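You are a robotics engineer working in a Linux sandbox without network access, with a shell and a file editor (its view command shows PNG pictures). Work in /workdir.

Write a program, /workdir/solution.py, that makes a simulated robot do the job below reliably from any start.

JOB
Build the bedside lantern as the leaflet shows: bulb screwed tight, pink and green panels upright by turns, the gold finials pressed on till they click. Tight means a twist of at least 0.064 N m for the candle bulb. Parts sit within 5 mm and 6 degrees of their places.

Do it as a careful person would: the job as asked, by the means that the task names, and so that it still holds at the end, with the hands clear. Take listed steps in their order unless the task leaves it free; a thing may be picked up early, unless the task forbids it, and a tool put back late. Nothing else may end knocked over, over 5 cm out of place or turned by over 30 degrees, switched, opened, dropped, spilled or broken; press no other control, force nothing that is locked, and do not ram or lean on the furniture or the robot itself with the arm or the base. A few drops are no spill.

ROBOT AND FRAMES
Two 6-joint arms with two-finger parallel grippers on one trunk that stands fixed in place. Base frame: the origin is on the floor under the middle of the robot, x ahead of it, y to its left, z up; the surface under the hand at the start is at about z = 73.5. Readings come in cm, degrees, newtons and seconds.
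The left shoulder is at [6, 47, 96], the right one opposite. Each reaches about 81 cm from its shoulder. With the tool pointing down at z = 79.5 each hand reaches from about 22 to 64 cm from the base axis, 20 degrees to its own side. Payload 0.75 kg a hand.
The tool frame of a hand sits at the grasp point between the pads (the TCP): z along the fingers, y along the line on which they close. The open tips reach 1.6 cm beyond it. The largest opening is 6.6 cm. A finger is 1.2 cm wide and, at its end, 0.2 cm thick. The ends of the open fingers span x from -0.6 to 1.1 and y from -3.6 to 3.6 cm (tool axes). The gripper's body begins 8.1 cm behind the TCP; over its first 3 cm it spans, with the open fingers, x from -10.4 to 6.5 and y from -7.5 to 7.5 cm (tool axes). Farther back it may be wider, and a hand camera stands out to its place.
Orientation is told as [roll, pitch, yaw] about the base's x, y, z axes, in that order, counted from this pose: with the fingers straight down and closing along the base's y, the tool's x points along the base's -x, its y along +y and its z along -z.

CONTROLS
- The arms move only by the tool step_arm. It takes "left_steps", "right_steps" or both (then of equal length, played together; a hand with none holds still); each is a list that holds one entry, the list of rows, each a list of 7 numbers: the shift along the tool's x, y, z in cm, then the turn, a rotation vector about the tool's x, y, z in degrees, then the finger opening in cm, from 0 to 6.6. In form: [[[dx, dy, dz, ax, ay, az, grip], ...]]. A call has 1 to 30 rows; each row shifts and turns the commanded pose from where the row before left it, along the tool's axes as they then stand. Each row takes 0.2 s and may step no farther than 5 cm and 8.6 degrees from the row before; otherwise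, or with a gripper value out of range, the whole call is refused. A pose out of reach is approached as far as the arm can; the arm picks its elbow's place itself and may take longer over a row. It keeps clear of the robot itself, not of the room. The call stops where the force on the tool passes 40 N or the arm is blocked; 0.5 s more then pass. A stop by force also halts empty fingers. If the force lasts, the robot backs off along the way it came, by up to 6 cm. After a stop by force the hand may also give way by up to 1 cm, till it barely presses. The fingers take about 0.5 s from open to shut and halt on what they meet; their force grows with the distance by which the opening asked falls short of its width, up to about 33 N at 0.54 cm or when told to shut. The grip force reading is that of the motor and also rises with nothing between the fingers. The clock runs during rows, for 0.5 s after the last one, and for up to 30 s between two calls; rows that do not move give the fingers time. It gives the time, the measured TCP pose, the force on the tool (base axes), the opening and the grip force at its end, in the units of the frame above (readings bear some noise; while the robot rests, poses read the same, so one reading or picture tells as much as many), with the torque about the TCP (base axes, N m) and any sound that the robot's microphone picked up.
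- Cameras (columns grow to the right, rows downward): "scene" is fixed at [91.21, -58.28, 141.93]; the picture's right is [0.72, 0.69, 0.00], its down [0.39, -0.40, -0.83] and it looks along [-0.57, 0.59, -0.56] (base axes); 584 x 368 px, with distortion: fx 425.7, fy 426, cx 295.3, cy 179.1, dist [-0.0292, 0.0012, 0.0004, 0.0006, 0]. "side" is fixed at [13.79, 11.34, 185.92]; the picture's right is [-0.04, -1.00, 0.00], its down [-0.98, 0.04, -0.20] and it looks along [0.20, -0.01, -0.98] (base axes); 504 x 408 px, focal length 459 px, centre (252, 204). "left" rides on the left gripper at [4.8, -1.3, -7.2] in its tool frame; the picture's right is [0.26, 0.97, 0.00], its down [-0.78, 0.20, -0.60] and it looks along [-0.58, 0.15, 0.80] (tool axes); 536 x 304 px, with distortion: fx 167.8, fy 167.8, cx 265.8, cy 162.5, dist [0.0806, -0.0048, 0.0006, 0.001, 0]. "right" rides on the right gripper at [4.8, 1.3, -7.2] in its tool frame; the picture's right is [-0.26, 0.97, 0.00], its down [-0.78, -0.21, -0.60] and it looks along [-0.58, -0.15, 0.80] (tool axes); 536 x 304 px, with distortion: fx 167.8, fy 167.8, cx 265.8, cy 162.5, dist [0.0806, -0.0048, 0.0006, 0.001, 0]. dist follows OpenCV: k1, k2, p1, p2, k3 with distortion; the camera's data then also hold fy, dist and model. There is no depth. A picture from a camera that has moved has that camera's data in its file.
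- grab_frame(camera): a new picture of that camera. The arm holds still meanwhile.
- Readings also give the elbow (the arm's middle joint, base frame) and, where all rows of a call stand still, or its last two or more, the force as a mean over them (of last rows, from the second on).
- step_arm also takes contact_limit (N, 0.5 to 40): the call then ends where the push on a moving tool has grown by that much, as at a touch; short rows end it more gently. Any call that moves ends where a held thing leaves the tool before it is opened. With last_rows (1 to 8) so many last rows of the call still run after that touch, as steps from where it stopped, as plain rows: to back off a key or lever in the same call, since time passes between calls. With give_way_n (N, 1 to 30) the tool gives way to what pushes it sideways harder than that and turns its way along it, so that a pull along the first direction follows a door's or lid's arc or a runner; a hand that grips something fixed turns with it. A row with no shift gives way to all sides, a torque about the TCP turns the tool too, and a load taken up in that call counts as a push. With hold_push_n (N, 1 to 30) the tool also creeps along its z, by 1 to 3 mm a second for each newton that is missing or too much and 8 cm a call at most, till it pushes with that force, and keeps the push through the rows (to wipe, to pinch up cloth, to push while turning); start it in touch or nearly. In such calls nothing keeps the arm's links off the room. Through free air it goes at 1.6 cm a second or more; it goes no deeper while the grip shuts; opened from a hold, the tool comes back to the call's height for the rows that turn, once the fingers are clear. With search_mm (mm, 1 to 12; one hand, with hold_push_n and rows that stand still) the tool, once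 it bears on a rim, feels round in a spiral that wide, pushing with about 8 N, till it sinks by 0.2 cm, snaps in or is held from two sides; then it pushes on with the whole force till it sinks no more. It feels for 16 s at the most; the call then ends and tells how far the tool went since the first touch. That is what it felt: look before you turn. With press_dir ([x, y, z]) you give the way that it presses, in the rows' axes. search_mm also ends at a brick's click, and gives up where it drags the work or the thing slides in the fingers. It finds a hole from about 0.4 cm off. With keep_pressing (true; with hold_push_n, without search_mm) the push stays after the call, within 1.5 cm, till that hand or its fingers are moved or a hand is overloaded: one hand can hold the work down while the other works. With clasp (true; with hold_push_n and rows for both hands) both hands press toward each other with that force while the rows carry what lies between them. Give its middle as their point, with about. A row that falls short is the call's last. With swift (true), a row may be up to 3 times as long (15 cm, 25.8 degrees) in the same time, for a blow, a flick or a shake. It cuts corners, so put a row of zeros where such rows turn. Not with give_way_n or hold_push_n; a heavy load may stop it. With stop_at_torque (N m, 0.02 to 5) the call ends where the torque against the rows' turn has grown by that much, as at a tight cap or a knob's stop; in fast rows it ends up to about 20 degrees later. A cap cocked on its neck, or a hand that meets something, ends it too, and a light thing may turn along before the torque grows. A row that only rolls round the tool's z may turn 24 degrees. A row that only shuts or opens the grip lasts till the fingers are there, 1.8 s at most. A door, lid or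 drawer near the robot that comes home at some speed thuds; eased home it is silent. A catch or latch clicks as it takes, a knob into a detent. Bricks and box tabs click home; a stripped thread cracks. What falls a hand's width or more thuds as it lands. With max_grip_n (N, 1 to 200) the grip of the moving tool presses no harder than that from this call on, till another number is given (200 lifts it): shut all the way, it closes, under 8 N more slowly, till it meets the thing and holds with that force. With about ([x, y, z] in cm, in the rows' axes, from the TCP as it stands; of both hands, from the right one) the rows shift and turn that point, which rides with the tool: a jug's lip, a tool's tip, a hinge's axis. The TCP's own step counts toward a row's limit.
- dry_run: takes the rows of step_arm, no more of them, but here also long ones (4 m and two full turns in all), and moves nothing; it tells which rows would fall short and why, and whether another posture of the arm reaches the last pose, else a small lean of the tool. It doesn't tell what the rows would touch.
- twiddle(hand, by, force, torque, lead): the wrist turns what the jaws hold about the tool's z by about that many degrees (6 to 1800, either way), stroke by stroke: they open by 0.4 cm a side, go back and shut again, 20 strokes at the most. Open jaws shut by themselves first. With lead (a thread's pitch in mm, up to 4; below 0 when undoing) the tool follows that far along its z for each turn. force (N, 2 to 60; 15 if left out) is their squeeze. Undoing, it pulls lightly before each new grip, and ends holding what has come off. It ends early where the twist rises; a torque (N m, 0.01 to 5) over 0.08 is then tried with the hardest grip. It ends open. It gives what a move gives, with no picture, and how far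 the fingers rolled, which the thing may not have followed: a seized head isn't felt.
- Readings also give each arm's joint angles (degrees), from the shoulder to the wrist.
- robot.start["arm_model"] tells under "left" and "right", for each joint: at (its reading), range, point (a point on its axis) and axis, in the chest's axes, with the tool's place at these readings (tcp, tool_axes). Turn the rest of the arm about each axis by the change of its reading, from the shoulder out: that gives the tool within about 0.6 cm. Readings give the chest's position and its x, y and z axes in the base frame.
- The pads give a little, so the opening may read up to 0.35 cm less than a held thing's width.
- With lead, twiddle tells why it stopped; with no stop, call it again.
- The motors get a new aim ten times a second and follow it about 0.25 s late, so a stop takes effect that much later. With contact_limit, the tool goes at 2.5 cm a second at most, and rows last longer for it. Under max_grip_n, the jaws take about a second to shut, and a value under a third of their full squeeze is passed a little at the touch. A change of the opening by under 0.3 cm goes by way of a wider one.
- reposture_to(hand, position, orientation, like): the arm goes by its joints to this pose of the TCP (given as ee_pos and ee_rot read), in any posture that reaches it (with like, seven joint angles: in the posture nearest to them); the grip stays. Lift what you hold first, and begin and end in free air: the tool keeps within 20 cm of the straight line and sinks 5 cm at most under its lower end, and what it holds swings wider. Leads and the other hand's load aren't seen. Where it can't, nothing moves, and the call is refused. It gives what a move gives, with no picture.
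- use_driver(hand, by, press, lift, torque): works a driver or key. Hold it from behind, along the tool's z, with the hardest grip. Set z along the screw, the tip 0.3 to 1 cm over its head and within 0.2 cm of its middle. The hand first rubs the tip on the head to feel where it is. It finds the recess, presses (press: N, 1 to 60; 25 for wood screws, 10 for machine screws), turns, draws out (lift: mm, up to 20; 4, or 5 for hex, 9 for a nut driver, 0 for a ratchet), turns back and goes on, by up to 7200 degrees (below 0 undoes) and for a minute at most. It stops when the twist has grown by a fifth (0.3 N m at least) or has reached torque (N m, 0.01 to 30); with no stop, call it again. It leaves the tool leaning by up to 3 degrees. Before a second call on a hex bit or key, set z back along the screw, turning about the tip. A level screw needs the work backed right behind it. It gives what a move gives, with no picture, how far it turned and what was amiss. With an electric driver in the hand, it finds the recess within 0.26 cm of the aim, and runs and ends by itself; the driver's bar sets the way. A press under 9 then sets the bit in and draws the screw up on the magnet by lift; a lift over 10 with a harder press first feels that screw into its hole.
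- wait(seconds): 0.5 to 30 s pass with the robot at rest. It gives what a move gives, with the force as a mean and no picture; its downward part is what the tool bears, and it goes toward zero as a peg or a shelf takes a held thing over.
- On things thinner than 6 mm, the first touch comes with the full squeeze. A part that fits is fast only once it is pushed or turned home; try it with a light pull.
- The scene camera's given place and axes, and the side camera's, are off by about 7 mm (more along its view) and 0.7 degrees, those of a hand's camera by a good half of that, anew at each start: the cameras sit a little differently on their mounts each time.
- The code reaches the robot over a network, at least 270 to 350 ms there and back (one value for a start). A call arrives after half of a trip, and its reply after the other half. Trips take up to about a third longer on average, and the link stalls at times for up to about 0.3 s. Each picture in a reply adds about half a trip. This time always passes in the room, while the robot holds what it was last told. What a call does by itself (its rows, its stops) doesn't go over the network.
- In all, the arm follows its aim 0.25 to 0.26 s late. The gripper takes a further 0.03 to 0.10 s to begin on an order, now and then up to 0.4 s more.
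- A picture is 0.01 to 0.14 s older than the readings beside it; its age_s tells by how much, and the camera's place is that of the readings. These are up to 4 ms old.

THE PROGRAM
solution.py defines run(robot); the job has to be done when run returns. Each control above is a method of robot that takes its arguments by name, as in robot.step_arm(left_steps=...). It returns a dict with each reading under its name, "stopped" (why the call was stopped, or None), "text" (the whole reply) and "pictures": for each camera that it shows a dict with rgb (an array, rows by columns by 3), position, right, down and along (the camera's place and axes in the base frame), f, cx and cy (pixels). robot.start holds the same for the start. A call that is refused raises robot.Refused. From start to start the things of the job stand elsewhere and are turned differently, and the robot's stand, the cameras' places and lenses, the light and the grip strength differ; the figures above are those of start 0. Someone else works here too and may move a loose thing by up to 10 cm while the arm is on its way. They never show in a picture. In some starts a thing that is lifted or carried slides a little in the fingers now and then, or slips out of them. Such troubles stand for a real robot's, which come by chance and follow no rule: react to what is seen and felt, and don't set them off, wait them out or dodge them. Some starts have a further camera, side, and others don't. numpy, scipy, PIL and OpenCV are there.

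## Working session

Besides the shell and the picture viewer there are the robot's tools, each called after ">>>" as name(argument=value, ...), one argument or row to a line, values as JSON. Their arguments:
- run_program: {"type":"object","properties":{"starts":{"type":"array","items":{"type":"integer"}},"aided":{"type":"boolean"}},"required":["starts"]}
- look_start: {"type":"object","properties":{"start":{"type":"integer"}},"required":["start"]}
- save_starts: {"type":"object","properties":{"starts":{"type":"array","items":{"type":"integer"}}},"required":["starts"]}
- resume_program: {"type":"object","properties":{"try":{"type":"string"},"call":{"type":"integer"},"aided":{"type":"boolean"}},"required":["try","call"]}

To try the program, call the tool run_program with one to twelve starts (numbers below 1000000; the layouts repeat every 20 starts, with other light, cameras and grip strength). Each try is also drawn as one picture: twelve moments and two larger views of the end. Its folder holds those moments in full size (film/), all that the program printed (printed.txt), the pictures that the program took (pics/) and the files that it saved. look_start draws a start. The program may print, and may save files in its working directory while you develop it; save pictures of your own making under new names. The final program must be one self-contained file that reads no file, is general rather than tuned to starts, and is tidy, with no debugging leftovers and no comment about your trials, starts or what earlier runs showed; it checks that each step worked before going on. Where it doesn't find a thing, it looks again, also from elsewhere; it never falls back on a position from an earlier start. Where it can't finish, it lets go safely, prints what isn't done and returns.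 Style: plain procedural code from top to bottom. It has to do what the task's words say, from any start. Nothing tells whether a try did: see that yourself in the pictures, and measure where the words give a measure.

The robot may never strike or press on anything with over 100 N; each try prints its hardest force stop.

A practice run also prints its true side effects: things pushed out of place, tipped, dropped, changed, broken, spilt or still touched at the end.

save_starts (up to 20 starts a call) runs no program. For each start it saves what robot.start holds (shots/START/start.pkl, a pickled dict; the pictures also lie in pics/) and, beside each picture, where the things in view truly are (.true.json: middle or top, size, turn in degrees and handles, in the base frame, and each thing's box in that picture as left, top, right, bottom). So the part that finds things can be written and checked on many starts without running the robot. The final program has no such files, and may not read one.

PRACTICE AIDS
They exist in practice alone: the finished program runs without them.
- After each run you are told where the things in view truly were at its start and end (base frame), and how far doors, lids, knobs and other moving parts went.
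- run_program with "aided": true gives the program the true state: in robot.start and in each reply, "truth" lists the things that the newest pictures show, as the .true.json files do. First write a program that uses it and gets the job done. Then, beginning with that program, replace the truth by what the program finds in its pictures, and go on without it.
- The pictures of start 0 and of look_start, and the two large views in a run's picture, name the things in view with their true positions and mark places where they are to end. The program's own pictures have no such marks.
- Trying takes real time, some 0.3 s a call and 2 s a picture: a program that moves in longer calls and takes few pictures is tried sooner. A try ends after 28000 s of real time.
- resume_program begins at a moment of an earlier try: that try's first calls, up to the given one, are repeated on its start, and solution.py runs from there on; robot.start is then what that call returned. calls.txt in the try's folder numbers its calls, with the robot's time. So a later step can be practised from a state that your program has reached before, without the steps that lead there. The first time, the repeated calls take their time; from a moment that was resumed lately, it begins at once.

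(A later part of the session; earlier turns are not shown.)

```bash
cd /workdir && cat src/p3.py src/p4.py
```

```text
# ---------------------------------------------------------------- what is known

STATE_SIZE = 6 * 56
PLAY = np.array([0.06, 0.06, 0.06, 0.1, 0.1, 0.1])     # degrees of error that come and go in each joint
FADE = 10                                              # degrees of travel over which they change
known = {}      # the filter: "mean" and "cov" of the corrections to all poses
things = {}     # name -> kind, parent, pose in the parent, and place in the filter
arms = {}       # side -> joint readings, commanded pose, opening and what the hand holds


class Trouble(Exception):
    """A step didn't work."""


def declare(name, spread, kind=None, parent=None, pose=np.eye(4), pivot=None):
    """Enters a thing into the filter, or enters it anew.

    The spread tells how unsure its pose is, along and about the parent's axes: 3 x cm, 3 x degrees."""
    taken = {thing["slot"].start for other, thing in things.items() if other != name}
    first = min(set(range(0, STATE_SIZE, 6)) - taken)
    slot, pivot = slice(first, first + 6), pose[:3, 3] if pivot is None else pivot
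    things[name] = {"kind": kind, "parent": parent, "pivot": pivot, "pose": shift(*-pivot) @ pose, "slot": slot}
    known["mean"][slot] = known["cov"][slot] = known["cov"][:, slot] = 0
    loosen(name, spread)


def loosen(name, spread):
    slot = things[name]["slot"]
    known["cov"][slot, slot] += np.diag(spread) ** 2


def joint_errors(side, load):
    offset, flex, play = (known["mean"][things[f"{side} {what}"]["slot"]] for what in ("offset", "flex", "play"))
    return (offset + flex * load + play) * DEG


def locate(name):
    """True pose of a thing or hand, and how its twist follows from the filter's state."""
    if name is None:
        return np.eye(4), np.zeros((6, STATE_SIZE))
    if name in SIDES:
        angles = arms[name]["angles"]
        load = chain(name, angles)[2]
        pose, twists, _ = chain(name, angles + joint_errors(name, load))
        jacobian = np.zeros((6, STATE_SIZE))
        for what, gain in (("offset", 1), ("flex", load), ("play", 1)):
            jacobian[:, things[f"{name} {what}"]["slot"]] = twists * gain * DEG
        return pose, jacobian
    if name not in things:
        raise Trouble(f"the {name} isn't to be seen")
    thing = things[name]
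    pose, jacobian = locate(thing["parent"])
    change = known["mean"][thing["slot"]]
    pose = pose @ shift(*thing["pivot"] + change[:3])
    axes = pose[:3, :3]
    jacobian[:, thing["slot"]] = np.block([[axes, np.cross(pose[:3, 3], axes.T).T * DEG], [0 * axes, axes * DEG]])
    return pose @ turn(change[3:] * DEG) @ thing["pose"], jacobian


def pose_of(name):
    return locate(name)[0]


def present(name):
    """Whether it is known where a thing is."""
    return name is None or name in SIDES or (name in things and present(things[name]["parent"]))


def bodies():
    return [name for name, thing in things.items() if thing["kind"] and present(name)]


def family(name):
    """A thing and all that rests on it."""
    return [name] + [member for other in things if things[other]["parent"] == name for member in family(other)]


def loose(name):
    return things[name]["parent"] in (None, "mat")


def carrier(name):
    """The hand that a thing rides on, if any."""
    parent = things[name]["parent"]
    return parent if parent in SIDES or parent is None else carrier(parent)


# ---------------------------------------------------------------- pictures

def camera_pose(picture):
    pose = shift(*picture["position"])
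    pose[:3, :3] = np.transpose([picture["right"], picture["down"], picture["along"]])
    return pose


def project(picture, eye, points):
    """Pixels of these points, and which of them lie in the picture."""
    local = apply(inverse(eye), points)
    depth = np.maximum(local[..., 2], 1e-3)
    x, y = np.clip(local[..., 0] / depth, -2.2, 2.2), np.clip(local[..., 1] / depth, -2.2, 2.2)
    k1, k2, p1, p2, _ = picture["dist"] if picture.get("dist") is not None else np.zeros(5)
    r2 = x * x + y * y
    gain = 1 + k1 * r2 + k2 * r2 * r2
    u = picture["f"] * (x * gain + 2 * p1 * x * y + p2 * (r2 + 2 * x * x)) + picture["cx"]
    v = picture.get("fy", picture["f"]) * (y * gain + p1 * (r2 + 2 * y * y) + 2 * p2 * x * y) + picture["cy"]
    height, width = picture["rgb"].shape[:2]
    inside = (local[..., 2] > 1) & (u > 2) & (u < width - 3) & (v > 2) & (v < height - 3)
    return np.stack([u, v], -1).astype(np.float32), inside


def sample(image, pixels):
    return cv2.remap(image, pixels[..., 0], pixels[..., 1], cv2.INTER_CUBIC, borderMode=cv2.BORDER_REPLICATE)


def ramp(value, low, high):
    return np.clip((value - low) / (high - low), 0, 1)


def likeness(chroma, colour):
    """How surely each pixel has this colour."""
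    warm, yellow, light = np.moveaxis(chroma, -1, 0)[:3]
    total = light / CHROMA[2, 0] + 30
    warm, yellow = warm / total, yellow / total
    if colour == "teal":
        return ramp(warm, -0.005, -0.025) * ramp(yellow, 0.1, 0.07)
    if colour == "red":
        return ramp(warm - 1.2 * yellow, 0.015, 0.05)
    if colour == "pink":
        return ramp(warm - 1.2 * yellow, 0.015, 0.05) * ramp(warm, 0.26, 0.18)
    if colour == "green":
        return ramp(yellow, 0.06, 0.09) * ramp(warm, 0.035, 0.015)
    if colour == "white":
        return ramp(abs(warm), 0.04, 0.02) * ramp(yellow, 0.07, 0.045) * ramp(total, 300, 420)
    if colour == "wood":
        return ramp(yellow, 0.08, 0.11) * ramp(warm, 0.05, 0.08) * ramp(warm, 0.25, 0.2)
    return ramp(yellow - 0.5 * warm, 0.08, 0.16) * ramp(warm, -0.02, 0.02)


def cast(origin, targets, poses):
    """For rays from origin through targets: where each first meets a body (1 at the target), and its colour."""
    nearest = np.full(len(targets), np.inf)
    colour = np.full(len(targets), COLOUR_INDEX["other"])
    for name, pose in poses.items():
        model = SHAPES[things[name]["kind"]]
        start = apply(inverse(pose), origin)
        rays = (targets - origin) @ pose[:3, :3] + 1e-12
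        ends = (model["low"] - start) / rays, (model["high"] - start) / rays
        close = np.flatnonzero(np.minimum(*ends).max(1) <= np.maximum(*ends).min(1))
        for piece in model["solids"] if len(close) else ():
            slope = rays[close] @ piece["faces"][:, :3].T + 1e-12
            reach = -(piece["faces"] @ [*start, 1]) / slope
            enter, leave = np.where(slope < 0, reach, -np.inf).max(1), np.where(slope > 0, reach, np.inf).min(1)
            hit = (enter < leave) & (enter > 0) & (enter < nearest[close])
            nearest[close[hit]], colour[close[hit]] = enter[hit], piece["colour"]
    return nearest, colour


def outlines(picture, eye, names):
    """Samples of the outlines that the named bodies should show, with the colour step across each."""
    poses = {name: pose_of(name) for name in bodies()}
    origin, columns = eye[:3, 3], []
    for k, name in enumerate(names):
        model, pose = SHAPES[things[name]["kind"]], poses[name]
        point, step, first, second = np.split(model["edges"], 4, axis=1)
        ray = point - apply(inverse(pose), origin)
        rim = (ray * first).sum(1) * (ray * second).sum(1) < 0
        rim[rim] = project(picture, eye, apply(pose, point[rim]))[1]
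        across = np.cross(step[rim], unit(ray[rim]))
        normal = unit(across * np.sign((across * (first + second)[rim]).sum(1))[:, None])
        colour = np.array([piece["colour"] for piece in model["solids"]])[model["piece"][rim]]
        columns.append((np.full(rim.sum(), k), point[rim], normal, length(across), colour,
                        apply(pose, point[rim]), normal @ pose[:3, :3].T))
    owner, point, normal, span, colour, world, outward = (np.concatenate(column) for column in zip(*columns))
    pixel = 0.01 / (length(project(picture, eye, world + 0.01 * outward)[0] - project(picture, eye, world)[0]) + 1e-6)
    probes = world + np.array([-0.8, 0.8, -2.4, 2.4])[:, None, None] * outward * pixel[:, None]
    depth, seen = (result.reshape(4, -1) for result in cast(origin, probes.reshape(-1, 3), poses))
    behind = (depth - 1) * length(world - origin)
    step = PALETTE[seen[0]] - PALETTE[seen[1]]
    step[:, 3] *= np.array([things[name]["kind"] == "finial" for name in names])[owner]
    paper = np.array([COLOUR_INDEX.get(things[name]["kind"], -1) for name in names])[owner]
    own = ((seen[0] == colour) & (behind[0] > -1.5)) | ((seen[0] == paper) & (behind[0] > -5))
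    keep = own & (behind[1] > -0.6) & (length(step) > 22)
    weight = np.minimum(span / pixel, 4) / 4 * np.where((seen[0] == seen[2]) & (seen[1] == seen[3]), 1, 0.25)
    edges = {"owner": owner, "point": point, "normal": normal, "pixel": pixel, "weight": weight,
             "step": step / (length(step)[:, None] ** 2 + 1e-6), "inner": seen[0], "outer": seen[1]}
    return {key: value[keep] for key, value in edges.items()}


def place_edges(edges, names, camera):
    """The samples as they now lie, and how a change of the state would shift each across its outline."""
    eye, eye_jacobian = locate(camera)
    poses, jacobians = (np.array(column) for column in zip(*map(locate, names)))
    poses = poses[edges["owner"]]
    world = np.einsum("nij,nj->ni", poses[:, :3, :3], edges["point"]) + poses[:, :3, 3]
    outward = np.einsum("nij,nj->ni", poses[:, :3, :3], edges["normal"])
    levers = np.hstack([outward, np.cross(world, outward)]) / edges["pixel"][:, None]
    rows = np.zeros((len(world), STATE_SIZE))
    for k, jacobian in enumerate(jacobians):
        rows[edges["owner"] == k] = levers[edges["owner"] == k] @ (jacobian - eye_jacobian)
    return eye, world, outward * edges["pixel"][:, None], rows


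def seek_edges(picture, eye, world, outward, edges, radius):
    """How many pixels outward of each sample its colour step lies, and whether there is one."""
    offsets = np.linspace(-1, 1, 33) * radius[:, None]
    half = np.maximum(0.8, radius / 12)[:, None]
    inner, outer = (sample(picture["chroma"], project(picture, eye, world[:, None] + at[..., None] * outward[:, None])[0])
                    for at in (offsets - half, offsets + half))
    response = np.einsum("nsc,nc->ns", inner - outer, edges["step"])
    peaks = np.zeros_like(response)
    peaks[:, 1:-1] = response[:, 1:-1] * (response[:, 1:-1] >= np.maximum(response[:, :-2], response[:, 2:]))
    peaks /= 0.25 + np.maximum(inner[..., 2], outer[..., 2]) / 48
    best = np.argmax(np.minimum(peaks, 0.3 + 0.2 * peaks) * np.exp(-0.7 * np.linspace(-1, 1, 33) ** 2), 1)
    offset, peak = offsets[np.arange(len(world)), best], peaks[np.arange(len(world)), best]
    inside = sample(picture["chroma"], project(picture, eye, (world + (offset[:, None] - 3) * outward)[None])[0])[0]
    return offset, (peak > 0.1) & ((edges["inner"] != COLOUR_INDEX["teal"]) | (likeness(inside, "teal") > 0.3))


def correct(picture, camera, names):
    """Corrects the filter by a picture, seeking the outlines widely at first and then ever more narrowly."""
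    prior, cov = known["mean"].copy(), known["cov"]
    drift = np.inf
    for scale in (2.5, 1.6, 1.0, 0.6, 0.35, 0.2, 0, 0, 0):
        if drift > 1.5:
            edges, drift = outlines(picture, pose_of(camera), names), 0
        if len(edges["owner"]) == 0:
            return {}
        eye, world, outward, rows = place_edges(edges, names, camera)
        used = np.flatnonzero(abs(rows).sum(0) * np.diag(cov) > 0)
        rows, gain = rows[:, used], cov[:, used]
        radius = np.clip(scale * np.sqrt(abs((rows @ gain[used]) * rows).sum(1)), 2.5, 36)
        offset, found = seek_edges(picture, eye, world, outward, edges, radius)
        target, miss = offset + rows @ (known["mean"] - prior)[used], offset
        for softness in (0.6, 0.35, 0.25):
            weight = found * edges["weight"] / ((softness * radius) ** 2 + miss ** 2) / 2
            information = rows.T @ (rows * weight[:, None])
            mix = gain @ np.linalg.inv(np.eye(len(used)) + information @ gain[used])
            change = mix @ (rows.T @ (weight * target))
            miss = target - rows @ change[used]
        known["mean"] = prior + change
        moved = np.percentile(abs(miss - offset), 99)
        drift += moved
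        if radius.max() == 2.5 and moved < 0.25:
            break
    cov = cov - mix @ information @ gain.T
    known["cov"] = (cov + cov.T) / 2
    good = edges["weight"] * found * (abs(miss) < 1.2)
    due, met = (np.bincount(edges["owner"], amount, len(names)) for amount in (edges["weight"], good))
    return {name: (due[k], met[k] / due[k]) for k, name in enumerate(names) if due[k] > 0}


def prepare(picture, camera):
    """Adds the colour differences to a picture, and how golden each pixel is."""
    chroma = cv2.GaussianBlur(picture["rgb"].astype(np.float32), (0, 0), 0.5) @ CHROMA.T
    return {**picture, "camera": camera, "chroma": np.dstack([chroma, 100 * likeness(chroma, "gold")])}


def take_readings(reply):
    for side in SIDES:
        arm = arms[side]
        arm["read"] = read_pose(reply, side)
        arm["opening"] = reply[side + "_opening"]
        arm["force"] = np.array(reply[side + "_contact_force"])
        set_angles(side, joints_for(side, arm["read"]))
        for sign, mark in ((-1, "-"), (1, "+")):
            things[f"{side} finger{mark}"]["pivot"] = Y * sign * arm["opening"] / 2


def set_angles(side, angles):
    """Takes new joint readings; the play that was measured in the joints fades as they move."""
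    arm, slot = arms[side], things[side + " play"]["slot"]
    kept = np.exp(-abs(angles - arm.get("angles", angles)).max() / (FADE * DEG))
    arm["angles"] = angles
    known["mean"][slot] *= kept
    known["cov"][slot] *= kept
    known["cov"][:, slot] *= kept
    loosen(side + " play", PLAY * np.sqrt(1 - kept ** 2))


def set_up(start):
    things.clear()
    known.update(mean=np.zeros(STATE_SIZE), cov=np.zeros((STATE_SIZE, STATE_SIZE)), snapped=False, busy="right",
                 done=set(), faint=[])
    for side in SIDES:
        mount = inverse(read_pose(start, side)) @ camera_pose(start["pictures"][side])
        arms[side] = {"mount": mount, "held": None, "grip": 6.6, "way": np.ones(6), "aim": None, "watching": False}
        declare(side + " offset", [0.6, 0.6, 0.8, 2, 2, 3])
        declare(side + " flex", [0, 0.2, 0.2, 0.5, 0.5, 0])
        declare(side + " play", PLAY)
        declare(side + " camera", [0.35, 0.35, 0.6, 0.4, 0.4, 0.4], parent=side, pose=mount)
        for mark in "-+":
            declare(f"{side} finger{mark}", [0, 0.02, 0, 0, 0, 0], "finger" + mark, side)
    take_readings(start)


# ---------------------------------------------------------------- finding things

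CELL = 0.4
GRID = np.stack(np.meshgrid(np.arange(6, 84, CELL), np.arange(-80, 80, CELL), indexing="ij"), -1)


def ring_of(radius, z, count=8, phase=0):
    angles = phase * DEG + np.arange(count) * 2 * np.pi / count
    return np.stack([radius * np.cos(angles), radius * np.sin(angles), np.full(count, z)], 1)


def frame_of(margin):
    half_x, half_y = MAT_HALF + margin
    return np.array([[sign * half_x, y, 0] for sign in (-1, 1) for y in np.linspace(-40, 40, 14)]
                    + [[x, sign * half_y, 0] for sign in (-1, 1) for x in np.linspace(-13, 13, 9)])


def paper_probes(colour):
    face = np.array([[x, 0, z] for x in (-1.8, 0, 1.8) for z in (3, 6, 9, 12)])
    rim = np.array([[x, 0, z] for x in (-2.7, 2.7) for z in (3, 6, 9, 12)] + [[x, 0, 13.2] for x in (-2, 0, 2)])
    return [(colour, 1, face), ("red", 0.5, rim), ("red", -0.5, rim * [1.45, 1, 1])]


# For each kind: a colour, whether it is due (+) or not (-), and the points where that holds.
PROBES = {
    "mat": [("teal", 0.5, frame_of(-0.6)), ("teal", 0.5, frame_of(-2)),
            ("teal", -0.5, frame_of(0.6)), ("teal", -0.5, frame_of(2))],
    "base": [("red", 0.5, ring_of(9.6, 2, 6)), ("red", 0.5, ring_of(4.5, 2, 6)), ("red", -0.5, ring_of(10, 2, 6, 30)),
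             ("white", 0.5, ring_of(1, 5))],
    "crown": [("red", 0.5, ring_of(8.5, 1, 6)), ("red", 0.5, ring_of(6.9, 1, 6, 30)),
              ("red", -0.5, ring_of(4.4, 1, 6, 30)), ("red", -0.5, ring_of(8.6, 1, 6, 30))],
    "pink": paper_probes("pink"),
    "green": paper_probes("green"),
    "post": [("red", 1, np.array([[0, 0, z] for z in (4, 6, 8, 10, 12)])),
             ("red", -0.7, np.vstack([ring_of(1.6, z) for z in (4, 8, 12)]))],
    "bulb": [("white", 1, np.vstack([ring_of(0.7, z, 4) for z in (4.5, 6, 7.5)])),
             ("white", -1, np.vstack([ring_of(3.2, z) for z in (4.5, 6)]))],
    "ring": [("wood", 1, ring_of(1.1, 1.5)), ("wood", -0.6, ring_of(0.2, 1.5, 3)), ("wood", -0.4, ring_of(2.2, 1.5))],
    "finial": [("gold", 1, np.vstack([ring_of(0.4, z, 4) for z in (0.5, 1.5)])), ("gold", -1, ring_of(1.9, 1))],
}


def turned(first, last, step, pose=np.eye(4)):
    return [spin(angle) @ pose for angle in np.arange(first, last, step)]


def lying(middle, radius, slope=0):
    return turned(0, 360, 15, shift(z=radius) @ pitch(90 + slope) @ shift(z=-middle))


# For each kind, the ways in which it may rest on the table.
UPRIGHT = [np.eye(4)]
RESTS = {"base": [turned(0, 60, 4)], "crown": [turned(0, 60, 4)], "ring": [UPRIGHT],
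         "pink": [turned(0, 180, 10)], "green": [turned(0, 180, 10)], "bulb": [UPRIGHT, lying(4.2, 1.77, -15)],
         "post": [UPRIGHT, lying(8, 0.73)], "finial": [UPRIGHT, lying(1.1, 0.85)]}


def ground(points):
    """Height of what lies under these points: the mat or the table."""
    if "mat" not in things:
        return np.full(points.shape[:-1], MAT_TOP)
    mat = pose_of("mat")
    return np.where((abs((points[..., :2] - mat[:2, 3]) @ mat[:2, :2]) < MAT_HALF + 1).all(-1), MAT_TOP, TABLE_TOP)


def recall(picture):
    """Sets the arm that took a picture as it then stood, and notes where its camera was."""
    side, picture["eye"] = picture["camera"], camera_pose(picture)
    if side in SIDES:
        set_angles(side, joints_for(side, picture["eye"] @ inverse(arms[side]["mount"])))
        picture["eye"] = pose_of(side + " camera")


def unexplained(picture):
    """Mask of the pixels that show neither a known body nor the black robot."""
    recall(picture)
    mask = (picture["chroma"][..., 2] > 8).astype(np.float32)
    for name in bodies():
        for piece in SHAPES[things[name]["kind"]]["solids"] if name != "mat" else ():
            pixels, inside = project(picture, picture["eye"], apply(pose_of(name), piece["points"]))
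            if inside.any():
                cv2.fillConvexPoly(mask, cv2.convexHull(pixels.round().astype(np.int32)), 0)
    return cv2.erode(mask, np.ones((3, 3)))


def score_map(kind, pictures, rests):
    """For each cell of the table: how well the colours agree with this kind there, and in which of these poses."""
    masks = [unexplained(picture) for picture in pictures]
    colours = {colour for colour, _, _ in PROBES[kind]}
    maps = [{colour: np.dstack([likeness(picture["chroma"], colour) * mask, mask]) for colour in colours}
            for picture, mask in zip(pictures, masks)]
    layers, scores = {}, []
    for rest in rests:
        score = np.zeros(GRID.shape[:2], np.float32)
        for colour, weight, points in PROBES[kind]:
            for x, y, z in apply(rest, points):
                level = round(2 * z) / 2
                if (colour, level) not in layers:
                    plane = np.dstack([GRID, ground(GRID) + level])
                    total = np.array([0.1, 0.6], np.float32)
                    for picture, images in zip(pictures, maps):
                        pixels, inside = project(picture, picture["eye"], plane)
                        total = total + np.clip(sample(images[colour], pixels), 0, 1) * inside[..., None]
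                    layers[colour, level] = total[..., 0] / total[..., 1]
                score += weight / len(points) * np.roll(layers[colour, level], (-round(x / CELL), -round(y / CELL)), (0, 1))
        scores.append(score)
    return np.max(scores, 0), np.argmax(scores, 0)


def proposals(kind, pictures, rests):
    """Poses of things of this kind that the pictures may show, the likeliest first."""
    score, choice = score_map(kind, pictures, rests)
    if "mat" in things:
        on_mat = (GRID - pose_of("mat")[:2, 3]) @ pose_of("mat")[:2, :2]
        score *= ramp(((abs(on_mat) - MAT_HALF) / [12, 24]).max(2), 1, 0) ** 0.5
    while score.max() > 0.2:
        cell = np.unravel_index(np.argmax(score), score.shape)
        yield shift(*GRID[cell], ground(GRID[cell])) @ rests[choice[cell]]
        score[length(GRID - GRID[cell]) < max(2.0, SHAPES[kind]["high"][0])] = 0


def learn_from(picture, names=None):
    side = picture["camera"]
    recall(picture)
    names = [name for name in names or bodies() if "finger" not in name or carrier(name) == side]
    return correct(picture, side + " camera", names)


def snapshot():
    return known["mean"].copy(), known["cov"].copy(), dict(things)


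def go_back(saved):
    known["mean"], known["cov"] = saved[0].copy(), saved[1].copy()
    things.clear()
    things.update(saved[2])


def agreement(names, pictures):
    """How much outline of these things the pictures should show, and the share of it that they do."""
    saved = snapshot()
    matches = [match for picture in pictures for match in learn_from(picture, names).values()]
    go_back(saved)
    due = sum(amount for amount, _ in matches)
    return due, sum(amount * share for amount, share in matches) / (due + 5)


def paper_of(name, pictures):
    """The colour that a panel's paper shows in these pictures."""
    points = apply(pose_of(name), [[x, 0, z] for x in np.linspace(-2, 2, 5) for z in np.linspace(2, 12, 11)])
    votes = dict.fromkeys(PANELS, 0)
    for picture in pictures:
        recall(picture)
        origin = picture["eye"][:3, 3]
        pixels, inside = project(picture, picture["eye"], points[None])
        hidden = cast(origin, points, {other: pose_of(other) for other in bodies() if other != name})[0] < 1
        facing = ramp(abs(unit(points - origin) @ pose_of(name)[:3, 1]), 0.06, 0.3)
        for colour in PANELS:
            votes[colour] += (likeness(sample(picture["chroma"], pixels), colour) * inside * ~hidden * facing).sum()
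    note("paper", name, votes["pink"], votes["green"])
    return max(votes, key=votes.get) if max(votes.values()) > 2 + 1.5 * min(votes.values()) else None


def fit(name, parent, pose, pictures):
    """Enters a thing near this pose and fits it to the pictures.  Gives the share of its outline that they show."""
    kind = name.split()[0]
    spread = [0.05, 0.05, 0.1, 1, 1, 1] if parent else [0.4, 0.4, 0.02, 0, 0, 15 if kind == "finial" else 6]
    declare(name, spread, kind, parent, pose, apply(pose, Z * SHAPES[kind]["high"][2] / 2 * (parent is None)))
    for picture in pictures:
        learn_from(picture, family(name))
    return agreement(family(name), pictures)[1] * (kind not in PANELS or paper_of(name, pictures) == kind)


def try_rests(name, pictures):
    """Tries whether a loose finial fits the pictures better when it stands or lies in another way."""
    middle = apply(pose_of(name), 1.1 * Z)
    before, best = snapshot(), (agreement([name], pictures)[1] + 0.01, snapshot())
    for rest in UPRIGHT + RESTS["finial"][1][::3]:
        share = fit(name, None, shift(*middle[:2], ground(middle)) @ rest, pictures)
        if share > best[0]:
            best = share, snapshot()
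        go_back(before)
    go_back(best[1])
    note("rests", name, best[0], pose_of(name)[:3, 2])


def overlaps(name):
    """Whether a thing on the table takes the room of another."""
    def points_of(other):
        return apply(pose_of(other), SHAPES[things[other]["kind"]]["cloud"])
    others = [points_of(other) for other in bodies() if other.split()[0] in RESTS and other not in family(name)]
    return bool(others) and np.mean(KDTree(np.vstack(others)).query(points_of(name))[0] < 0.6) > 0.3


def find(names, pictures, seats):
    """Enters things of one kind under these names, where the pictures show some that aren't yet known."""
    kind, fits = names[0].split()[0], []
    groups = [((None, pose) for rests in [rests] for pose in proposals(kind, pictures, rests)) for rests in RESTS[kind]]
    for group in groups + [seats]:
        wanted = len(names) - sum(share > 0.7 and kind != "finial" for share, _, _ in fits)
        for parent, pose in itertools.islice(group, max(0, 2 * wanted + 4)):
            if wanted <= 0:
                break
            for each in turned(0, 360, 60 if len(family(names[0])) > 1 else 360):
                saved = snapshot()
                fits.append((fit(names[0], parent, pose @ each, pictures), parent, pose @ each))
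                note("find", names[0], fits[-1][0], pose_of(names[0])[:3, 3], pose[2, 2])
                go_back(saved)
                wanted -= fits[-1][0] > 0.7
    for share, parent, pose in sorted(fits, key=lambda entry: -entry[0]):
        saved, name = snapshot(), next((name for name in names if name not in things), None)
        if name and share > 0.4 and (fit(name, parent, pose, pictures) < 0.55 or (parent is None and overlaps(name))):
            go_back(saved)
```

```bash
cd /workdir && cat src/p5.py
```

```text
# ---------------------------------------------------------------- moving

REACH = 59.7                                               # from the shoulder to the wrist
LIMITS = np.array([[-170, -95, 20, -100, 12, -165], [170, 67, 170, 100, 120, 165]]) * DEG
SAG = np.array([0, 1.55, 1.2, 5.3, 3.3, 0])                # degrees that each joint yields to the arm's weight
FRICTION = np.array([0.12, 0.21, 0.46, 0.1, 0.16, 0.12])   # degrees by which each joint trails its aim
DRAG = np.array([0, 0.82, 0, 0, 0, 0])                     # and how that grows with the weight
STIFFNESS = np.array([43, 265, 227, 10, 37, 10]) * 100.0   # N cm per radian


def listen(reply):
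    """Notes whether a finial has snapped on, or has popped off again."""
    for sound in re.findall("snap|click|pop", " ".join(re.findall("heard:.*", reply.get("text", "")))):
        known["snapped"] = sound != "pop"
    return reply


def call(robot, control, **arguments):
    try:
        take_readings(reply := listen(getattr(robot, control)(**arguments)))
    except robot.Refused as refusal:
        raise Trouble(f"a move was refused: {refusal}") from refusal
    return reply


def wanted_readings(side, pose):
    angles = joints_for(side, pose)
    return angles - joint_errors(side, chain(side, angles)[2])


def stretch(side, pose):
    return length(apply(pose, -LINKS[5]) - SHOULDER[side])


def reachable(side, pose):
    angles = joints_for(side, pose)
    return stretch(side, pose) <= REACH + 0.01 and (angles > LIMITS[0]).all() and (angles < LIMITS[1]).all()


def leaned(side, pose, pivot):
    """This pose, leaned toward the shoulder about a pivot just as far as is needed to reach it."""
    axis = unit(np.cross(Z, SHOULDER[side] - pivot))
    for _ in range(20):
        excess = stretch(side, pose) - REACH
        if excess < 0.005:
            break
        pose = shift(*pivot) @ turn(axis * excess / length(apply(pose, -LINKS[5]) - pivot)) @ shift(*-pivot) @ pose
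    return pose


def command_for(side, readings):
    """The pose to command so that the soft joints, moving on as they last did, come to these readings."""
    load = chain(side, readings)[2]
    angles = readings + (arms[side]["way"] * (FRICTION + DRAG * abs(load)) - SAG * load) * DEG
    angles[2] = max(angles[2], LIMITS[0, 2])
    return chain(side, angles)[0]


def resume_control(robot, side):
    """Sets the commanded pose anew, to where the arm now stands."""
    arm = arms[side]
    for _ in range(4):
        arm["command"], arm["aim"] = command_for(side, arm["angles"]), None
        position, angles = arm["command"][:3, 3], np.insert(joints_for(side, arm["command"]) / DEG, 2, 0)
        orientation = Rotation.from_matrix((arm["command"] @ DOWN)[:3, :3]).as_euler("xyz", degrees=True)
        try:
            call(robot, "reposture_to", hand=side, position=position.tolist(), orientation=orientation.tolist(),
                 like=angles.tolist())
            return
        except Trouble:
            call(robot, "step_arm", **{side + "_steps": [rows_to(side, shift(z=2) @ arm["command"])]})


def rows_to(side, command):
    arm, rows = arms[side], []
    change = inverse(arm["command"]) @ command
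    rotation = rotation_of(change)
    count = int(max(length(change[:3, 3]) / 4.9, length(rotation) / (8.4 * DEG))) + 1
    for k in range(count):
        step = apply(turn(-rotation * k / count), change[:3, 3] / count)
        rows.append([*step.tolist(), *(rotation / count / DEG).tolist(), float(arm["grip"])])
    arm["command"] = command
    return rows


def eased(side, waypoints, pace):
    """Joint readings, one set per row, along these waypoints: at most pace cm a row, slower at both ends."""
    waypoints = np.array(waypoints)
    poses = [chain(side, angles)[0] for angles in waypoints]
    costs = [max(length(b[:3, 3] - a[:3, 3]), length(rotation_of(inverse(a) @ b)) / DEG / 2.2,
                 abs(after - before).max() / DEG / 3.5, 1e-6) / pace
             for a, b, before, after in zip(poses, poses[1:], waypoints, waypoints[1:])]
    marks = np.concatenate([[0], np.cumsum(costs)])
    count = int(marks[-1] + 2 * min(1, marks[-1]) ** 0.5) + 1
    speeds = np.minimum(np.minimum(np.arange(count) + 1, np.arange(count, 0, -1) - 0.4) / 3, 1)
    times = np.cumsum(speeds) / speeds.sum() * marks[-1]
    return np.transpose([np.interp(times, marks, column) for column in waypoints.T])


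def rows_along(side, path, pace):
    """Rows that take the hand through a list of true poses."""
    arm, rows = arms[side], []
    here = arm["angles"] if arm["aim"] is None else arm["aim"]
    for readings in eased(side, [here] + [wanted_readings(side, pose) for pose in path], pace):
        arm["way"] = np.where(abs(readings - here) > 0.01 * DEG, np.sign(readings - here), arm["way"])
        rows += rows_to(side, command_for(side, readings))
        here = readings
    arm["aim"] = here
    return rows


def play(robot, side, rows, **options):
    known["busy"] = side
    for first in range(0, len(rows), 30):
        reply = call(robot, "step_arm", **{side + "_steps": [rows[first:first + 30]]}, **options)
        if reply["stopped"] or "out of reach" in reply["text"]:
            resume_control(robot, side)
            raise Trouble(f"the {side} arm was stopped: {reply['stopped'] or 'out of reach'}")


def follow(robot, side, path, pace=3.2, onward=False):
    """Takes the hand through a list of poses: from where it is, or onward from where it was last aimed."""
    if not onward:
        arms[side]["aim"] = None
    play(robot, side, rows_along(side, path, pace))


def push(robot, side, force, point):
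    """Has the hand push down on a point that it touches, without pushing it sideways."""
    arm = arms[side]
    torques = chain(side, arm["angles"])[1].T @ [0, 0, -force, *np.cross(point, -force * Z)]
    arm["way"] = np.clip(torques / force / 3, -1, 1)
    angles = joints_for(side, command_for(side, arm["angles"]))
    play(robot, side, rows_to(side, chain(side, angles + torques / STIFFNESS)[0]))


def set_grip(robot, side, opening, **options):
    arms[side]["grip"] = opening
    play(robot, side, [[0, 0, 0, 0, 0, 0, float(opening)]], **options)


def look(robot, side, free=True):
    """Takes a picture and corrects the filter by it.  After a free move, also learns how the arm's aim drifts."""
    arm = arms[side]
    picture = prepare(listen(robot.grab_frame(camera=side))["pictures"][side], side)
    loosen(side + " offset", [0.02] * 6)
    picture["match"] = learn_from(picture)
    if free and arm["aim"] is not None:
        gain = 0.2 / max(1, length((arm["read"] - chain(side, arm["aim"])[0])[:3, 3]) / 0.5)
        arm["command"] = chain(side, joints_for(side, arm["command"]) + gain * (arm["angles"] - arm["aim"]))[0]
    arm["aim"] = None
    return picture


# ---------------------------------------------------------------- keeping clear

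SAFE_HEIGHT = MAT_TOP + 21.5
RIM = np.array([[x, y, 0] for x in np.linspace(-1, 1, 65) for y in np.linspace(-1, 1, 175)
                if max(abs(x), abs(y)) == 1]) * [*MAT_HALF + 1, 0]
LEAFLET = np.array([[18 + 0.6 * z, y, z] for y in np.arange(-40, 41, 2.0) for z in np.arange(0, 26, 2.0)])


def obstacles(*ignored):
    """Points on everything that stands in the room."""
    clouds = [apply(pose_of(name), SHAPES[things[name]["kind"]]["cloud"]) for name in bodies()
              if name != "mat" and name not in ignored and not carrier(name)]
    return np.vstack([*clouds, apply(pose_of("mat"), np.vstack([RIM, LEAFLET]))])


def outfit(opening, load=None):
    """The shapes that move with a hand, each with its pose in the tool frame; load is one more such pair."""
    parts = [("hand", np.eye(4)), ("finger-", shift(0, -opening / 2)), ("finger+", shift(0, opening / 2))]
    return parts + [load] if load else parts


def load_of(side):
    name = arms[side]["held"]
    return name and (things[name]["kind"], inverse(pose_of(side)) @ pose_of(name))


def lowest(pose, parts):
    return min(apply(pose @ at, SHAPES[kind]["points"])[:, 2].min() for kind, at in parts)


def clearance(side, pose, parts, cloud):
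    """How far the forearm and what moves with the hand keep from these points, up to 2 cm."""
    angles = joints_for(side, pose)
    forearm = shift(*apply(pose, -LINKS[5])) @ turn(Z * SIGN[side] * angles[0]) @ turn(Y * (angles[1] + angles[2]))
    least = 2.0
    for kind, at in [("forearm", forearm)] + [(kind, pose @ at) for kind, at in parts]:
        model, local = SHAPES[kind], apply(inverse(at), cloud)
        local = local[((local > model["low"] - least) & (local < model["high"] + least)).all(1)]
        for piece in model["solids"] if len(local) else ():
            least = min(least, (local @ piece["faces"][:, :3].T + piece["faces"][:, 3]).max(1).min())
    return least


def rising(side, pose, parts, depth):
    """Poses from this one up to the safe height; where the reach ends, they lean about a point below."""
    path, pivot = [pose], (pose @ parts[-1][1])[:3, 3] - Z * depth
    while lowest(path[-1], parts) < SAFE_HEIGHT and len(path) < 30:
        rise = 1.5 * len(path)
        path.append(leaned(side, shift(z=rise) @ pose, pivot + Z * rise))
    return path


def way_up(side, pose, parts, cloud):
    """The roomiest path from this pose to the safe height, and what its narrows cost."""
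    best = np.inf, rising(side, pose, parts, 0)
    for aside, depth in itertools.product((0, 2.5, -2.5) if parts[-1][0] in PANELS else (0,), (0, 300)):
        path = [pose @ shift(0, aside * k / 2) for k in range(2) if aside]
        path += rising(side, pose @ shift(0, aside), parts, depth)
        cost = 0.1 * abs(aside)
        for step in path:
            room = clearance(side, step, parts, cloud) if reachable(side, step) else -9
            cost += 0.3 * max(0, 1.3 - room) ** 2 + 20 * max(0, 0.15 - room)
            if cost >= best[0]:
                break
        else:
            best = cost, path
        if best[0] < 0.25:
            break
    return best


def joint_line(side, start, end):
    first, last = np.clip([joints_for(side, start), joints_for(side, end)], *LIMITS)
    return [chain(side, angles)[0] for angles in np.linspace(first, last, int(abs(last - first).max() / (4 * DEG)) + 2)]


def crossing(side, start, goal, parts):
    """A path between two poses at the safe height that keeps above it."""
    floor = min(SAFE_HEIGHT, lowest(start, parts), lowest(goal, parts)) - 0.7
    for rise in (0, 2, 5, 10, 15):
        ends = [leaned(side, shift(z=rise) @ pose, pose[:3, 3] - 300 * Z) for pose in (start, goal)]
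        line = joint_line(side, *ends)
        if min(lowest(pose, parts) for pose in line) > floor:
            break
    return line + [goal]


def rise(robot, side, pace=2.4):
    """Takes the hand, and what it holds, up to the safe height."""
    parts = outfit(arms[side]["opening"], load_of(side))
    path = way_up(side, pose_of(side), parts, obstacles())[1]
    if len(path) > 1:
        follow(robot, side, path[1:], pace)


def cross(robot, side, goal, opening=None):
    """Takes the hand to a pose at or above the safe height, and opens it on the way."""
    parts = outfit(arms[side]["opening"], load_of(side))
    if lowest(pose_of(side), parts) < SAFE_HEIGHT - 1:
        rise(robot, side)
    arms[side].update(grip=arms[side]["grip"] if opening is None else opening, watching=False)
    follow(robot, side, crossing(side, pose_of(side), goal, parts))


def hand_over(side, point, tilt=0, twist=0):
    """Tool pose at a point, facing away from the shoulder (or twisted from that) and tilted outward."""
    return shift(*point) @ spin(heading(point - SHOULDER[side]) + twist) @ pitch(-tilt) @ DOWN


def park(robot, side):
    pose = hand_over(side, np.array([30.0, -44 * SIGN[side], 112]))
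    if length(pose_of(side)[:3, 3] - pose[:3, 3]) > 4:
        cross(robot, side, pose)


def make_room(robot, side, spot):
    """Parks a hand, unless it is watching well away from this spot."""
    if not arms[side]["watching"] or length((pose_of(side)[:3, 3] - spot)[:2]) < 24:
        park(robot, side)


def watch(robot, side):
    """Brings a hand to where its camera sees the base from the side."""
    way = (pose_of("base")[:3, 3] - SHOULDER[side]) * [1, 1, 0]
    pose = hand_over(side, SHOULDER[side] + way - 29 * unit(way) + 7 * Z, 38)
    if length(way) > 50 and reachable(side, pose) and length(pose_of(side)[:3, 3] - pose[:3, 3]) > 4:
        cross(robot, side, pose, 6.6)
        arms[side]["watching"] = True


def view_of(side, point, distance, twist=0):
    """Tool pose from which the hand's camera sees a point well clear of the fingers."""
    pose = hand_over(side, point, -10, twist - 0.8 * heading(point - SHOULDER[side]))
    pose = leaned(side, pose @ shift(-4.8 + 0.2 * distance, 0, 7.2 - distance), point)
    return rising(side, pose, outfit(6.6, load_of(side)), 300)[-1]
```

```bash
cd /workdir && cat src/p6.py
```

```text
# ---------------------------------------------------------------- choosing grasps

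LIFT = shift(z=2.7)     # takes any part out of its seat
WIDTH = {"base": 2.68, "bulb": 3.54, "post": 1.4, "pink": 0.42, "green": 0.42, "crown": 2.3, "finial": 1.8}
DEPTH = {"base": 0.6, "bulb": 1.2, "post": 2.0, "pink": 1.5, "green": 1.5, "crown": 2.3, "finial": 1.2}
SYMMETRY = {"base": 20, "bulb": 20, "post": 20, "pink": 180, "green": 180, "crown": 60, "finial": 20}
GLASS_GRIP = 20


def grasps(height, beyond, tilts, turns=(0,)):
    """Tool poses in a part's frame: the pads meet its axis at this height, so far beyond the TCP."""
    return [shift(z=height) @ spin(angle) @ pitch(-tilt) @ DOWN @ shift(-0.1, 0, -beyond)
            for tilt in tilts for angle in turns]


GRASPS = {"base": grasps(4.5, 0.7, (0, 15, 28, 40)),
          "bulb": grasps(5.0, 0.5, (0, 15, 28, 40, 50)),
          "post": grasps(12, 0.7, (0, 10, 20, 30, 40)) + grasps(12, 1.3, (50, 60)),
          "pink": grasps(13, 0.7, (0, 10, -10, 20, -20, 28)),
          "green": grasps(13, 0.7, (0, 10, -10, 20, -20, 28)),
          "crown": grasps(3.2, 0.3, (0, 15, 28, 40), (0, 30)),
          "finial": grasps(1.15, 0.9, (0, 15, 28, 40)) + grasps(1.15, 1.2, (48, 58))}


def kind_of(name):
    return name.split()[0]


def gape(kind):
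    return WIDTH[kind] + 1.6


def strain(side, pose):
    """How awkward this pose is for an arm."""
    if not reachable(side, pose):
        return np.inf
    _, _, _, roll, bend, twist = joints_for(side, pose) / DEG
    return ((max(0, stretch(side, pose) - 56) / 4) ** 2 + (roll / 70) ** 2 + (twist / 200) ** 2
            + (max(0, 30 - bend) / 15) ** 2 + (8 * pose[2, 1]) ** 2)


def best_turn(side, kind, pose, grasp, cloud, bound=np.inf):
    """Of the turns that leave a part looking the same, the one that is easiest to handle at this pose.

    Gives the cost and the turn."""
    turns, best = turned(0, 360, SYMMETRY[kind]), (bound, None)
    strains = [max(strain(side, pose @ each @ grasp), strain(side, LIFT @ pose @ each @ grasp)) for each in turns]
    for k in np.argsort(strains):
        cost, hand = strains[k], pose @ turns[k] @ grasp
        if cost >= best[0] - 0.05:
            break
        room = clearance(side, hand, outfit(gape(kind)), cloud)
        cost += max(0, 1 - room) ** 2 + 20 * max(0, 0.15 - min(room, lowest(hand, outfit(0)) - ground(pose[:3, 3])))
        if cost < best[0]:
            cost += way_up(side, LIFT @ hand, outfit(WIDTH[kind], (kind, inverse(grasp))), cloud)[0]
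        if cost < best[0]:
            best = cost, turns[k]
    return best if best[1] is not None else (np.inf, None)


def seat_pose(seat):
    return pose_of(seat[0]) @ seat[1]


def offset_from(name, seat):
    """Where a part's foot is, seen from a seat, and by how many degrees it leans from it."""
    relative = inverse(seat_pose(seat)) @ pose_of(name)
    return relative[:3, 3], np.arccos(min(1, relative[2, 2])) / DEG


def occupant(seat):
    return next((name for name in bodies() if kind_of(name) in WIDTH and not carrier(name) and name != seat[0]
                 and length(offset_from(name, seat)[0] * [1, 1, 0.7]) < 1.4), None)


def best_move(kind, sources, seat, bound=12):
    """The easiest way to take one of the sources (name -> pose) to a seat: cost, side, name and grasp."""
    best, cloud = (bound, None, None, None), obstacles(occupant(seat), "base" * (kind == "base"))
    clouds = {name: obstacles(name) for name in sources}
    for grasp, side in itertools.product(GRASPS[kind], SIDES):
        cost = 1.5 * (1 + grasp[2, 2])
        near = [name for name, pose in sources.items() if length(pose[:3, 3] - SHOULDER[side]) < 82]
        if near and cost < best[0]:
            cost += best_turn(side, kind, seat_pose(seat), grasp, cloud, best[0] - cost)[0]
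        for name in near:
            if cost < best[0] - 0.05:
                more, each = best_turn(side, kind, sources[name], grasp, clouds[name], best[0] - cost)
                if each is not None:
                    best = cost + more, side, name, each @ grasp
    return best


def next_move(names, seat, relays):
    """Side, part, grasp and seat of the next move toward filling a seat, by way of a relay if need be."""
    kind, sources = kind_of(names[0]), {name: pose_of(name) for name in names}
    best = *best_move(kind, sources, seat), seat
    for relay in relays:
        if best[0] > 2.5:
            onward = 2 + best_move(kind, {"": seat_pose(relay)}, seat, best[0] - 2)[0]
            if onward < best[0]:
                cost, *move = best_move(kind, sources, relay, best[0] - onward)
                if move[0]:
                    best = onward + cost, *move, relay
    note("plan", best[0], best[1], best[2], "relay" * (best[4] is not seat), best[1] and np.arccos(-best[3][2, 2]) / DEG)
    if best[1] is None:
        raise Trouble(f"there is no way to bring the {names[0]} to its place")
    return best[1:]


def free_spots(margin, room, count, *ignored):
    """Seats on the mat, well apart, with this much room round them: those nearest to both arms."""
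    spots = np.array([[x, y, 0] for x in np.arange(margin - MAT_HALF[0], MAT_HALF[0] - margin, 1.5) for y in range(-30, 31)])
    world = apply(pose_of("mat"), spots)[:, :2]
    cloud = obstacles(*ignored)
    cost = np.maximum(*(length(world - SHOULDER[side][:2]) for side in SIDES))
    cost[KDTree(cloud[(cloud[:, 2] > MAT_TOP + 0.1) & (cloud[:, 2] < SAFE_HEIGHT), :2]).query(world)[0] < room] = np.inf
    seats = []
    while len(seats) < count and cost.min() < np.inf:
        seats.append(("mat", shift(*spots[np.argmin(cost)])))
        cost[length(spots - spots[np.argmin(cost)]) < 4] = np.inf
    return seats


# ---------------------------------------------------------------- picking and placing

NUDGES = [(0, 0), (0, 0), (0, 0.22), (0, -0.22), (0.2, 0), (-0.2, 0), (0, 0), (0.15, 0.35), (-0.15, -0.35)]
SKEW = 20       # degrees by which a panel is turned out of line while it passes the posts and their sockets


def doubt(name):
    """The spread by which a thing may have shifted unseen."""
    if carrier(name):
        return np.array([0.35, 0, 0.5, 3, 5, 3] if name == "crown" else [0.35, 0, 0.5, 0, 5, 0])
    return np.array([0.5, 0.5, 0, 0, 0, 8] if loose(name) else [0.15, 0.15, 0.4, 3, 3, 2])


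def refit(name, pictures):
    """Fits a thing anew, as if it had shifted, and keeps the fit if it is clearly better.  Tells whether it is."""
    saved, share = snapshot(), agreement([name], pictures)[1]
    loosen(name, doubt(name))
    for picture in pictures:
        learn_from(picture, [name])
    better = agreement([name], pictures)[1]
    note("again", name, share, better, known["mean"][things[name]["slot"]] - saved[0][things[name]["slot"]])
    if better < max(0.5, share + 0.12):
        go_back(saved)
    return better >= max(0.5, share + 0.12)


def inspect(robot, side, *names, free=True):
    """Looks, also with a hand that watches the base, and makes sure that things are where they are taken to be."""
    names = [name for name in names if name not in (None, "mat")]
    for name in names:
        loosen(name, doubt(name) * (0.03 if carrier(name) else 0.1))
    cameras = [OTHER[side]] * ("base" in names and arms[OTHER[side]]["watching"]) + [side]
    pictures = [look(robot, camera, free) for camera in cameras]
    note("inspect", *["%s %.0f/%.2f" % (name, *picture["match"].get(name, (0, 0))) for name in names for picture in pictures])
    for name in names:
        matches = np.array([picture["match"].get(name, (0, 0)) for picture in pictures])
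        due, met = matches[:, 0].sum(), matches.prod(1).sum()
        if due < 8 or met > due * (0.8 if carrier(name) else 0.55) or (name == "bulb" and "base" in names):
            continue
        if not refit(name, pictures) and not carrier(name) and met < 0.3 * due / (1 + known["faint"].count(name)):
            known["faint"].append(name)
            raise Trouble(f"the {name} isn't where it was")


def reach_for(robot, side, name, grasp):
    """Brings the open hand round a part, from above and in stages, looking at each."""
    kind, planned = kind_of(name), pose_of(name) @ grasp
    parts = outfit(gape(kind))
    make_room(robot, OTHER[side], pose_of(name)[:3, 3])
    cross(robot, side, way_up(side, planned, parts, obstacles())[1][-1], gape(kind))
    for stage in range(5):
        inspect(robot, side, name)
        goal = pose_of(name) @ grasp
        if length(rotation_of(inverse(planned) @ goal)) > 20 * DEG or stretch(side, goal) > REACH + 0.5:
            raise Trouble(f"the {name} doesn't lie as it seemed")
        miss = (inverse(goal) @ pose_of(side))[:3, 3]
        note("at", name, miss)
        if length(miss) < 0.25 or stage == 4:
            break
        path = way_up(side, goal, parts, obstacles())[1] if stage == 0 else [goal]
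        follow(robot, side, path[:1:-1] or path[-1:], 1.2 if stage else 2.4)


def holding(side, kind):
    return 0.72 * WIDTH[kind] - 0.1 < arms[side]["opening"] < WIDTH[kind] + 0.3


def shut(robot, side, name):
    kind = kind_of(name)
    set_grip(robot, side, 0, max_grip_n=GLASS_GRIP if kind == "bulb" else 200)
    note("opening", arms[side]["opening"])
    if not holding(side, kind):
        set_grip(robot, side, gape(kind))
        raise Trouble(f"the fingers missed the {name}")


def open_up(robot, side, kind):
    """Eases the push, then opens the fingers."""
    arm = arms[side]
    arm["way"] = np.zeros(6)
    rows = rows_to(side, command_for(side, arm["angles"]))
    arm["grip"] = gape(kind)
    play(robot, side, rows + [[0, 0, 0, 0, 0, 0, arm["grip"]]])


def check_load(robot, side, *others, free=True):
    name = arms[side]["held"]
    if not holding(side, kind_of(name)):
        raise Trouble(f"the {name} has slipped out of the fingers")
    inspect(robot, side, name, *others, free=free)


def take(robot, side, name, grasp):
    """Grips a part.  The pads centre it and square it up between them."""
    kind, parent = kind_of(name), things[name]["parent"]
    reach_for(robot, side, name, grasp)
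    shut(robot, side, name)
    arms[side].update(held=name, origin=(parent, inverse(pose_of(parent)) @ pose_of(name)))
    miss = inverse(pose_of(side)) @ pose_of(name) @ grasp
    held = shift(*miss[:3, 3] * [1, 0, 1]) @ turn(rotation_of(miss) * [0, 1, kind not in PANELS]) @ inverse(grasp)
    spread = [0.08, 0.04, 0.08, 2, 2, 2] if kind == "crown" else [0.08, 0.04, 0.08, 0.4, 0.8, 0.5]
    declare(name, spread, kind, side, held, np.array([0, 0, 0.7]))


def pick(robot, side, name, grasp):
    take(robot, side, name, grasp)
    follow(robot, side, [LIFT @ pose_of(side)], 1.2)
    check_load(robot, side)
    note("held", known["mean"][things[name]["slot"]])


def hand_at(side, target, height, skew=0):
    """Tool pose that has the held part at this height over a target pose."""
    return shift(z=height) @ target @ spin(skew) @ inverse(load_of(side)[1])


def bring(robot, side, seat):
    """Carries the held part to just over a seat.  Gives the seat, turned as the part is."""
    arm, name = arms[side], arms[side]["held"]
    kind = kind_of(name)
    if seat[0] == "base":
        watch(robot, OTHER[side])
    else:
        make_room(robot, OTHER[side], seat_pose(seat)[:3, 3])
    for stage in range(2):
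        load, cloud = load_of(side), obstacles()
        each = best_turn(side, kind, seat_pose(seat), inverse(load[1]), cloud)[1]
        if each is None:
            known["goal"] = arm["origin"]
            raise Trouble(f"the {name} can't be brought to its place as it is held")
        hands = {skew: hand_at(side, seat_pose(seat) @ each, LIFT[2, 3], skew)
                 for skew in ((SKEW, -SKEW) if kind in PANELS else (0,))}
        arm["skew"] = min(hands, key=lambda skew: (strain(side, hands[skew]), stretch(side, hands[skew])))
        path = way_up(side, hands[arm["skew"]], outfit(WIDTH[kind], load), cloud)[1]
        if stage == 0 or abs(joints_for(side, path[-1]) - arm["angles"]).max() > 10 * DEG:
            cross(robot, side, path[-1])
        if stage == 1:
            follow(robot, side, path[:1:-1] or path[-1:], 2.4)
        check_load(robot, side, seat[0])
    return seat[0], seat[1] @ each


def hover(robot, side, seat):
    """Brings the held part from above to just over a seat, and checks it there."""
    name, skew = arms[side]["held"], arms[side]["skew"]
    height = DEPTH[kind_of(name)] + (1.0 if skew else 0.6)
    for _ in range(3):
        heights = [height + 0.8] * int(offset_from(name, seat)[0][2] < height + 0.4) + [height]
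        follow(robot, side, [hand_at(side, seat_pose(seat), each, skew) for each in heights], 0.9)
        check_load(robot, side, seat[0])
        foot, lean = offset_from(name, seat)
        note("hover", foot, lean, known["mean"][things[name]["slot"]])
        if length(foot[:2]) < 0.35 and foot[2] > height - 0.45:
            break


def square_up(robot, side, seat):
    """Takes a skewed panel down between two sockets and wiggles it into line; their round sides centre it.

    Gives the shift of the aim that keeps the panel right over the slot."""
    def path(*steps):
        return [hand_at(side, seat_pose(seat) @ shift(*trim + along * X), 1.65, share * arms[side]["skew"])
                for share, along in steps]

    def miss():
        return offset_from(arms[side]["held"], seat)[0] * [1, 1, 0]

    trim = np.zeros(3)
    follow(robot, side, path((1, 0), (0.3, 0)), 0.7)
    note("skewed", offset_from(arms[side]["held"], seat)[0], arms[side]["force"])
    trim -= 0.6 * miss()
    follow(robot, side, path((0.1, 0.25), (0, -0.25), (0, 0)), 0.25, True)
    for _ in range(3):
        if abs(miss()[1]) < 0.11:
            break
        note("trim", offset_from(arms[side]["held"], seat)[0])
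        trim -= 0.7 * miss()
        follow(robot, side, path((0, 0)), 0.25, True)
    note("square", offset_from(arms[side]["held"], seat)[0], arms[side]["force"])
    return trim


def lower(robot, side, seat, trim):
    """Lowers the held part in short steps, so that it can only bear lightly on a rim.  Tells if it went in."""
    name = arms[side]["held"]
    depth = DEPTH[kind_of(name)]
    height = depth - 0.4
    for k in itertools.count():
        follow(robot, side, [hand_at(side, seat_pose(seat) @ shift(*trim), height)], 0.5, k > 0 or trim.any())
        foot = offset_from(name, seat)[0]
        lag = max(0, foot[2] - height)
        note("lower", height, foot, arms[side]["force"])
        if known["snapped"] or height < 0 or lag > 0.55:
            return known["snapped"] or (foot[2] < min(0.8, depth - 0.5) and length(foot[:2]) < 0.55)
        height = -0.2 - lag if foot[2] < depth - 0.6 else height - (0.3 if foot[2] > depth - 0.15 else 0.6)


def press_home(robot, side):
    """Pushes the held finial on ever harder, till it snaps.  Tells whether it did."""
    for force in (7, 12, 17, 22):
        if not known["snapped"]:
            push(robot, side, force, pose_of(arms[side]["held"])[:3, 3])
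            note("press", pose_of(arms[side]["held"])[:3, 3], arms[side]["force"])
    return known["snapped"]


def insert(robot, side, seat):
    """Sets the held part into a seat.  Whenever it lands on the rim, it is looked at and tried anew."""
    name = arms[side]["held"]
    for nudge in NUDGES:
        nudge = apply(spin(heading(pose_of(side)[:3, 1]) - 90), [*nudge, 0])
        nudged = seat[0], shift(*nudge @ pose_of(seat[0])[:3, :3]) @ seat[1]
        hover(robot, side, nudged)
        trim = square_up(robot, side, nudged) if arms[side]["skew"] else np.zeros(3)
        known["snapped"] = False
        if lower(robot, side, nudged, trim) and (seat[0] != "crown" or press_home(robot, side)):
            return
        loosen(name, doubt(name) * [0.15, 0.2, 0.15, 0.2, 0.25, 0.2])
    known["goal"] = arms[side]["origin"]
    raise Trouble(f"the {name} doesn't go into its place")


def let_go(robot, side, seat):
    """Leaves the held part resting in a seat, takes the hand up and looks at the part."""
    name = arms[side]["held"]
    free = seat[0] in (None, "mat")
    pose = shift(*(inverse(pose_of(seat[0])) @ pose_of(name) - seat[1])[:2, 3] * free) @ seat[1]
    declare(name, [0.2, 0.2, 0.02, 0, 0, 2] if free else [0.08, 0.08, 0.25, 1.5, 1.5, 1.5], kind_of(name), seat[0], pose)
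    arms[side]["held"] = None
    open_up(robot, side, kind_of(name))
    if seat[0] == "crown" and known["snapped"]:
        known["done"].add(name)
    inspect(robot, side, name, seat[0], free=False)
    rise(robot, side)
    inspect(robot, side, name, seat[0])
    note("placed", name, *offset_from(name, seat))


def place(robot, side, seat):
    seat = bring(robot, side, seat)
    insert(robot, side, seat)
    let_go(robot, side, seat)


def press_again(robot, side, name, grasp, seat):
    """Presses home a finial that sits loose on its pin.  It is never pulled, as that could lift the crown."""
    known["snapped"] = False
    take(robot, side, name, grasp)
    press_home(robot, side)
    let_go(robot, side, (seat[0], seat[1] @ spin(heading((inverse(seat_pose(seat)) @ pose_of(name))[:3, 0]))))
```

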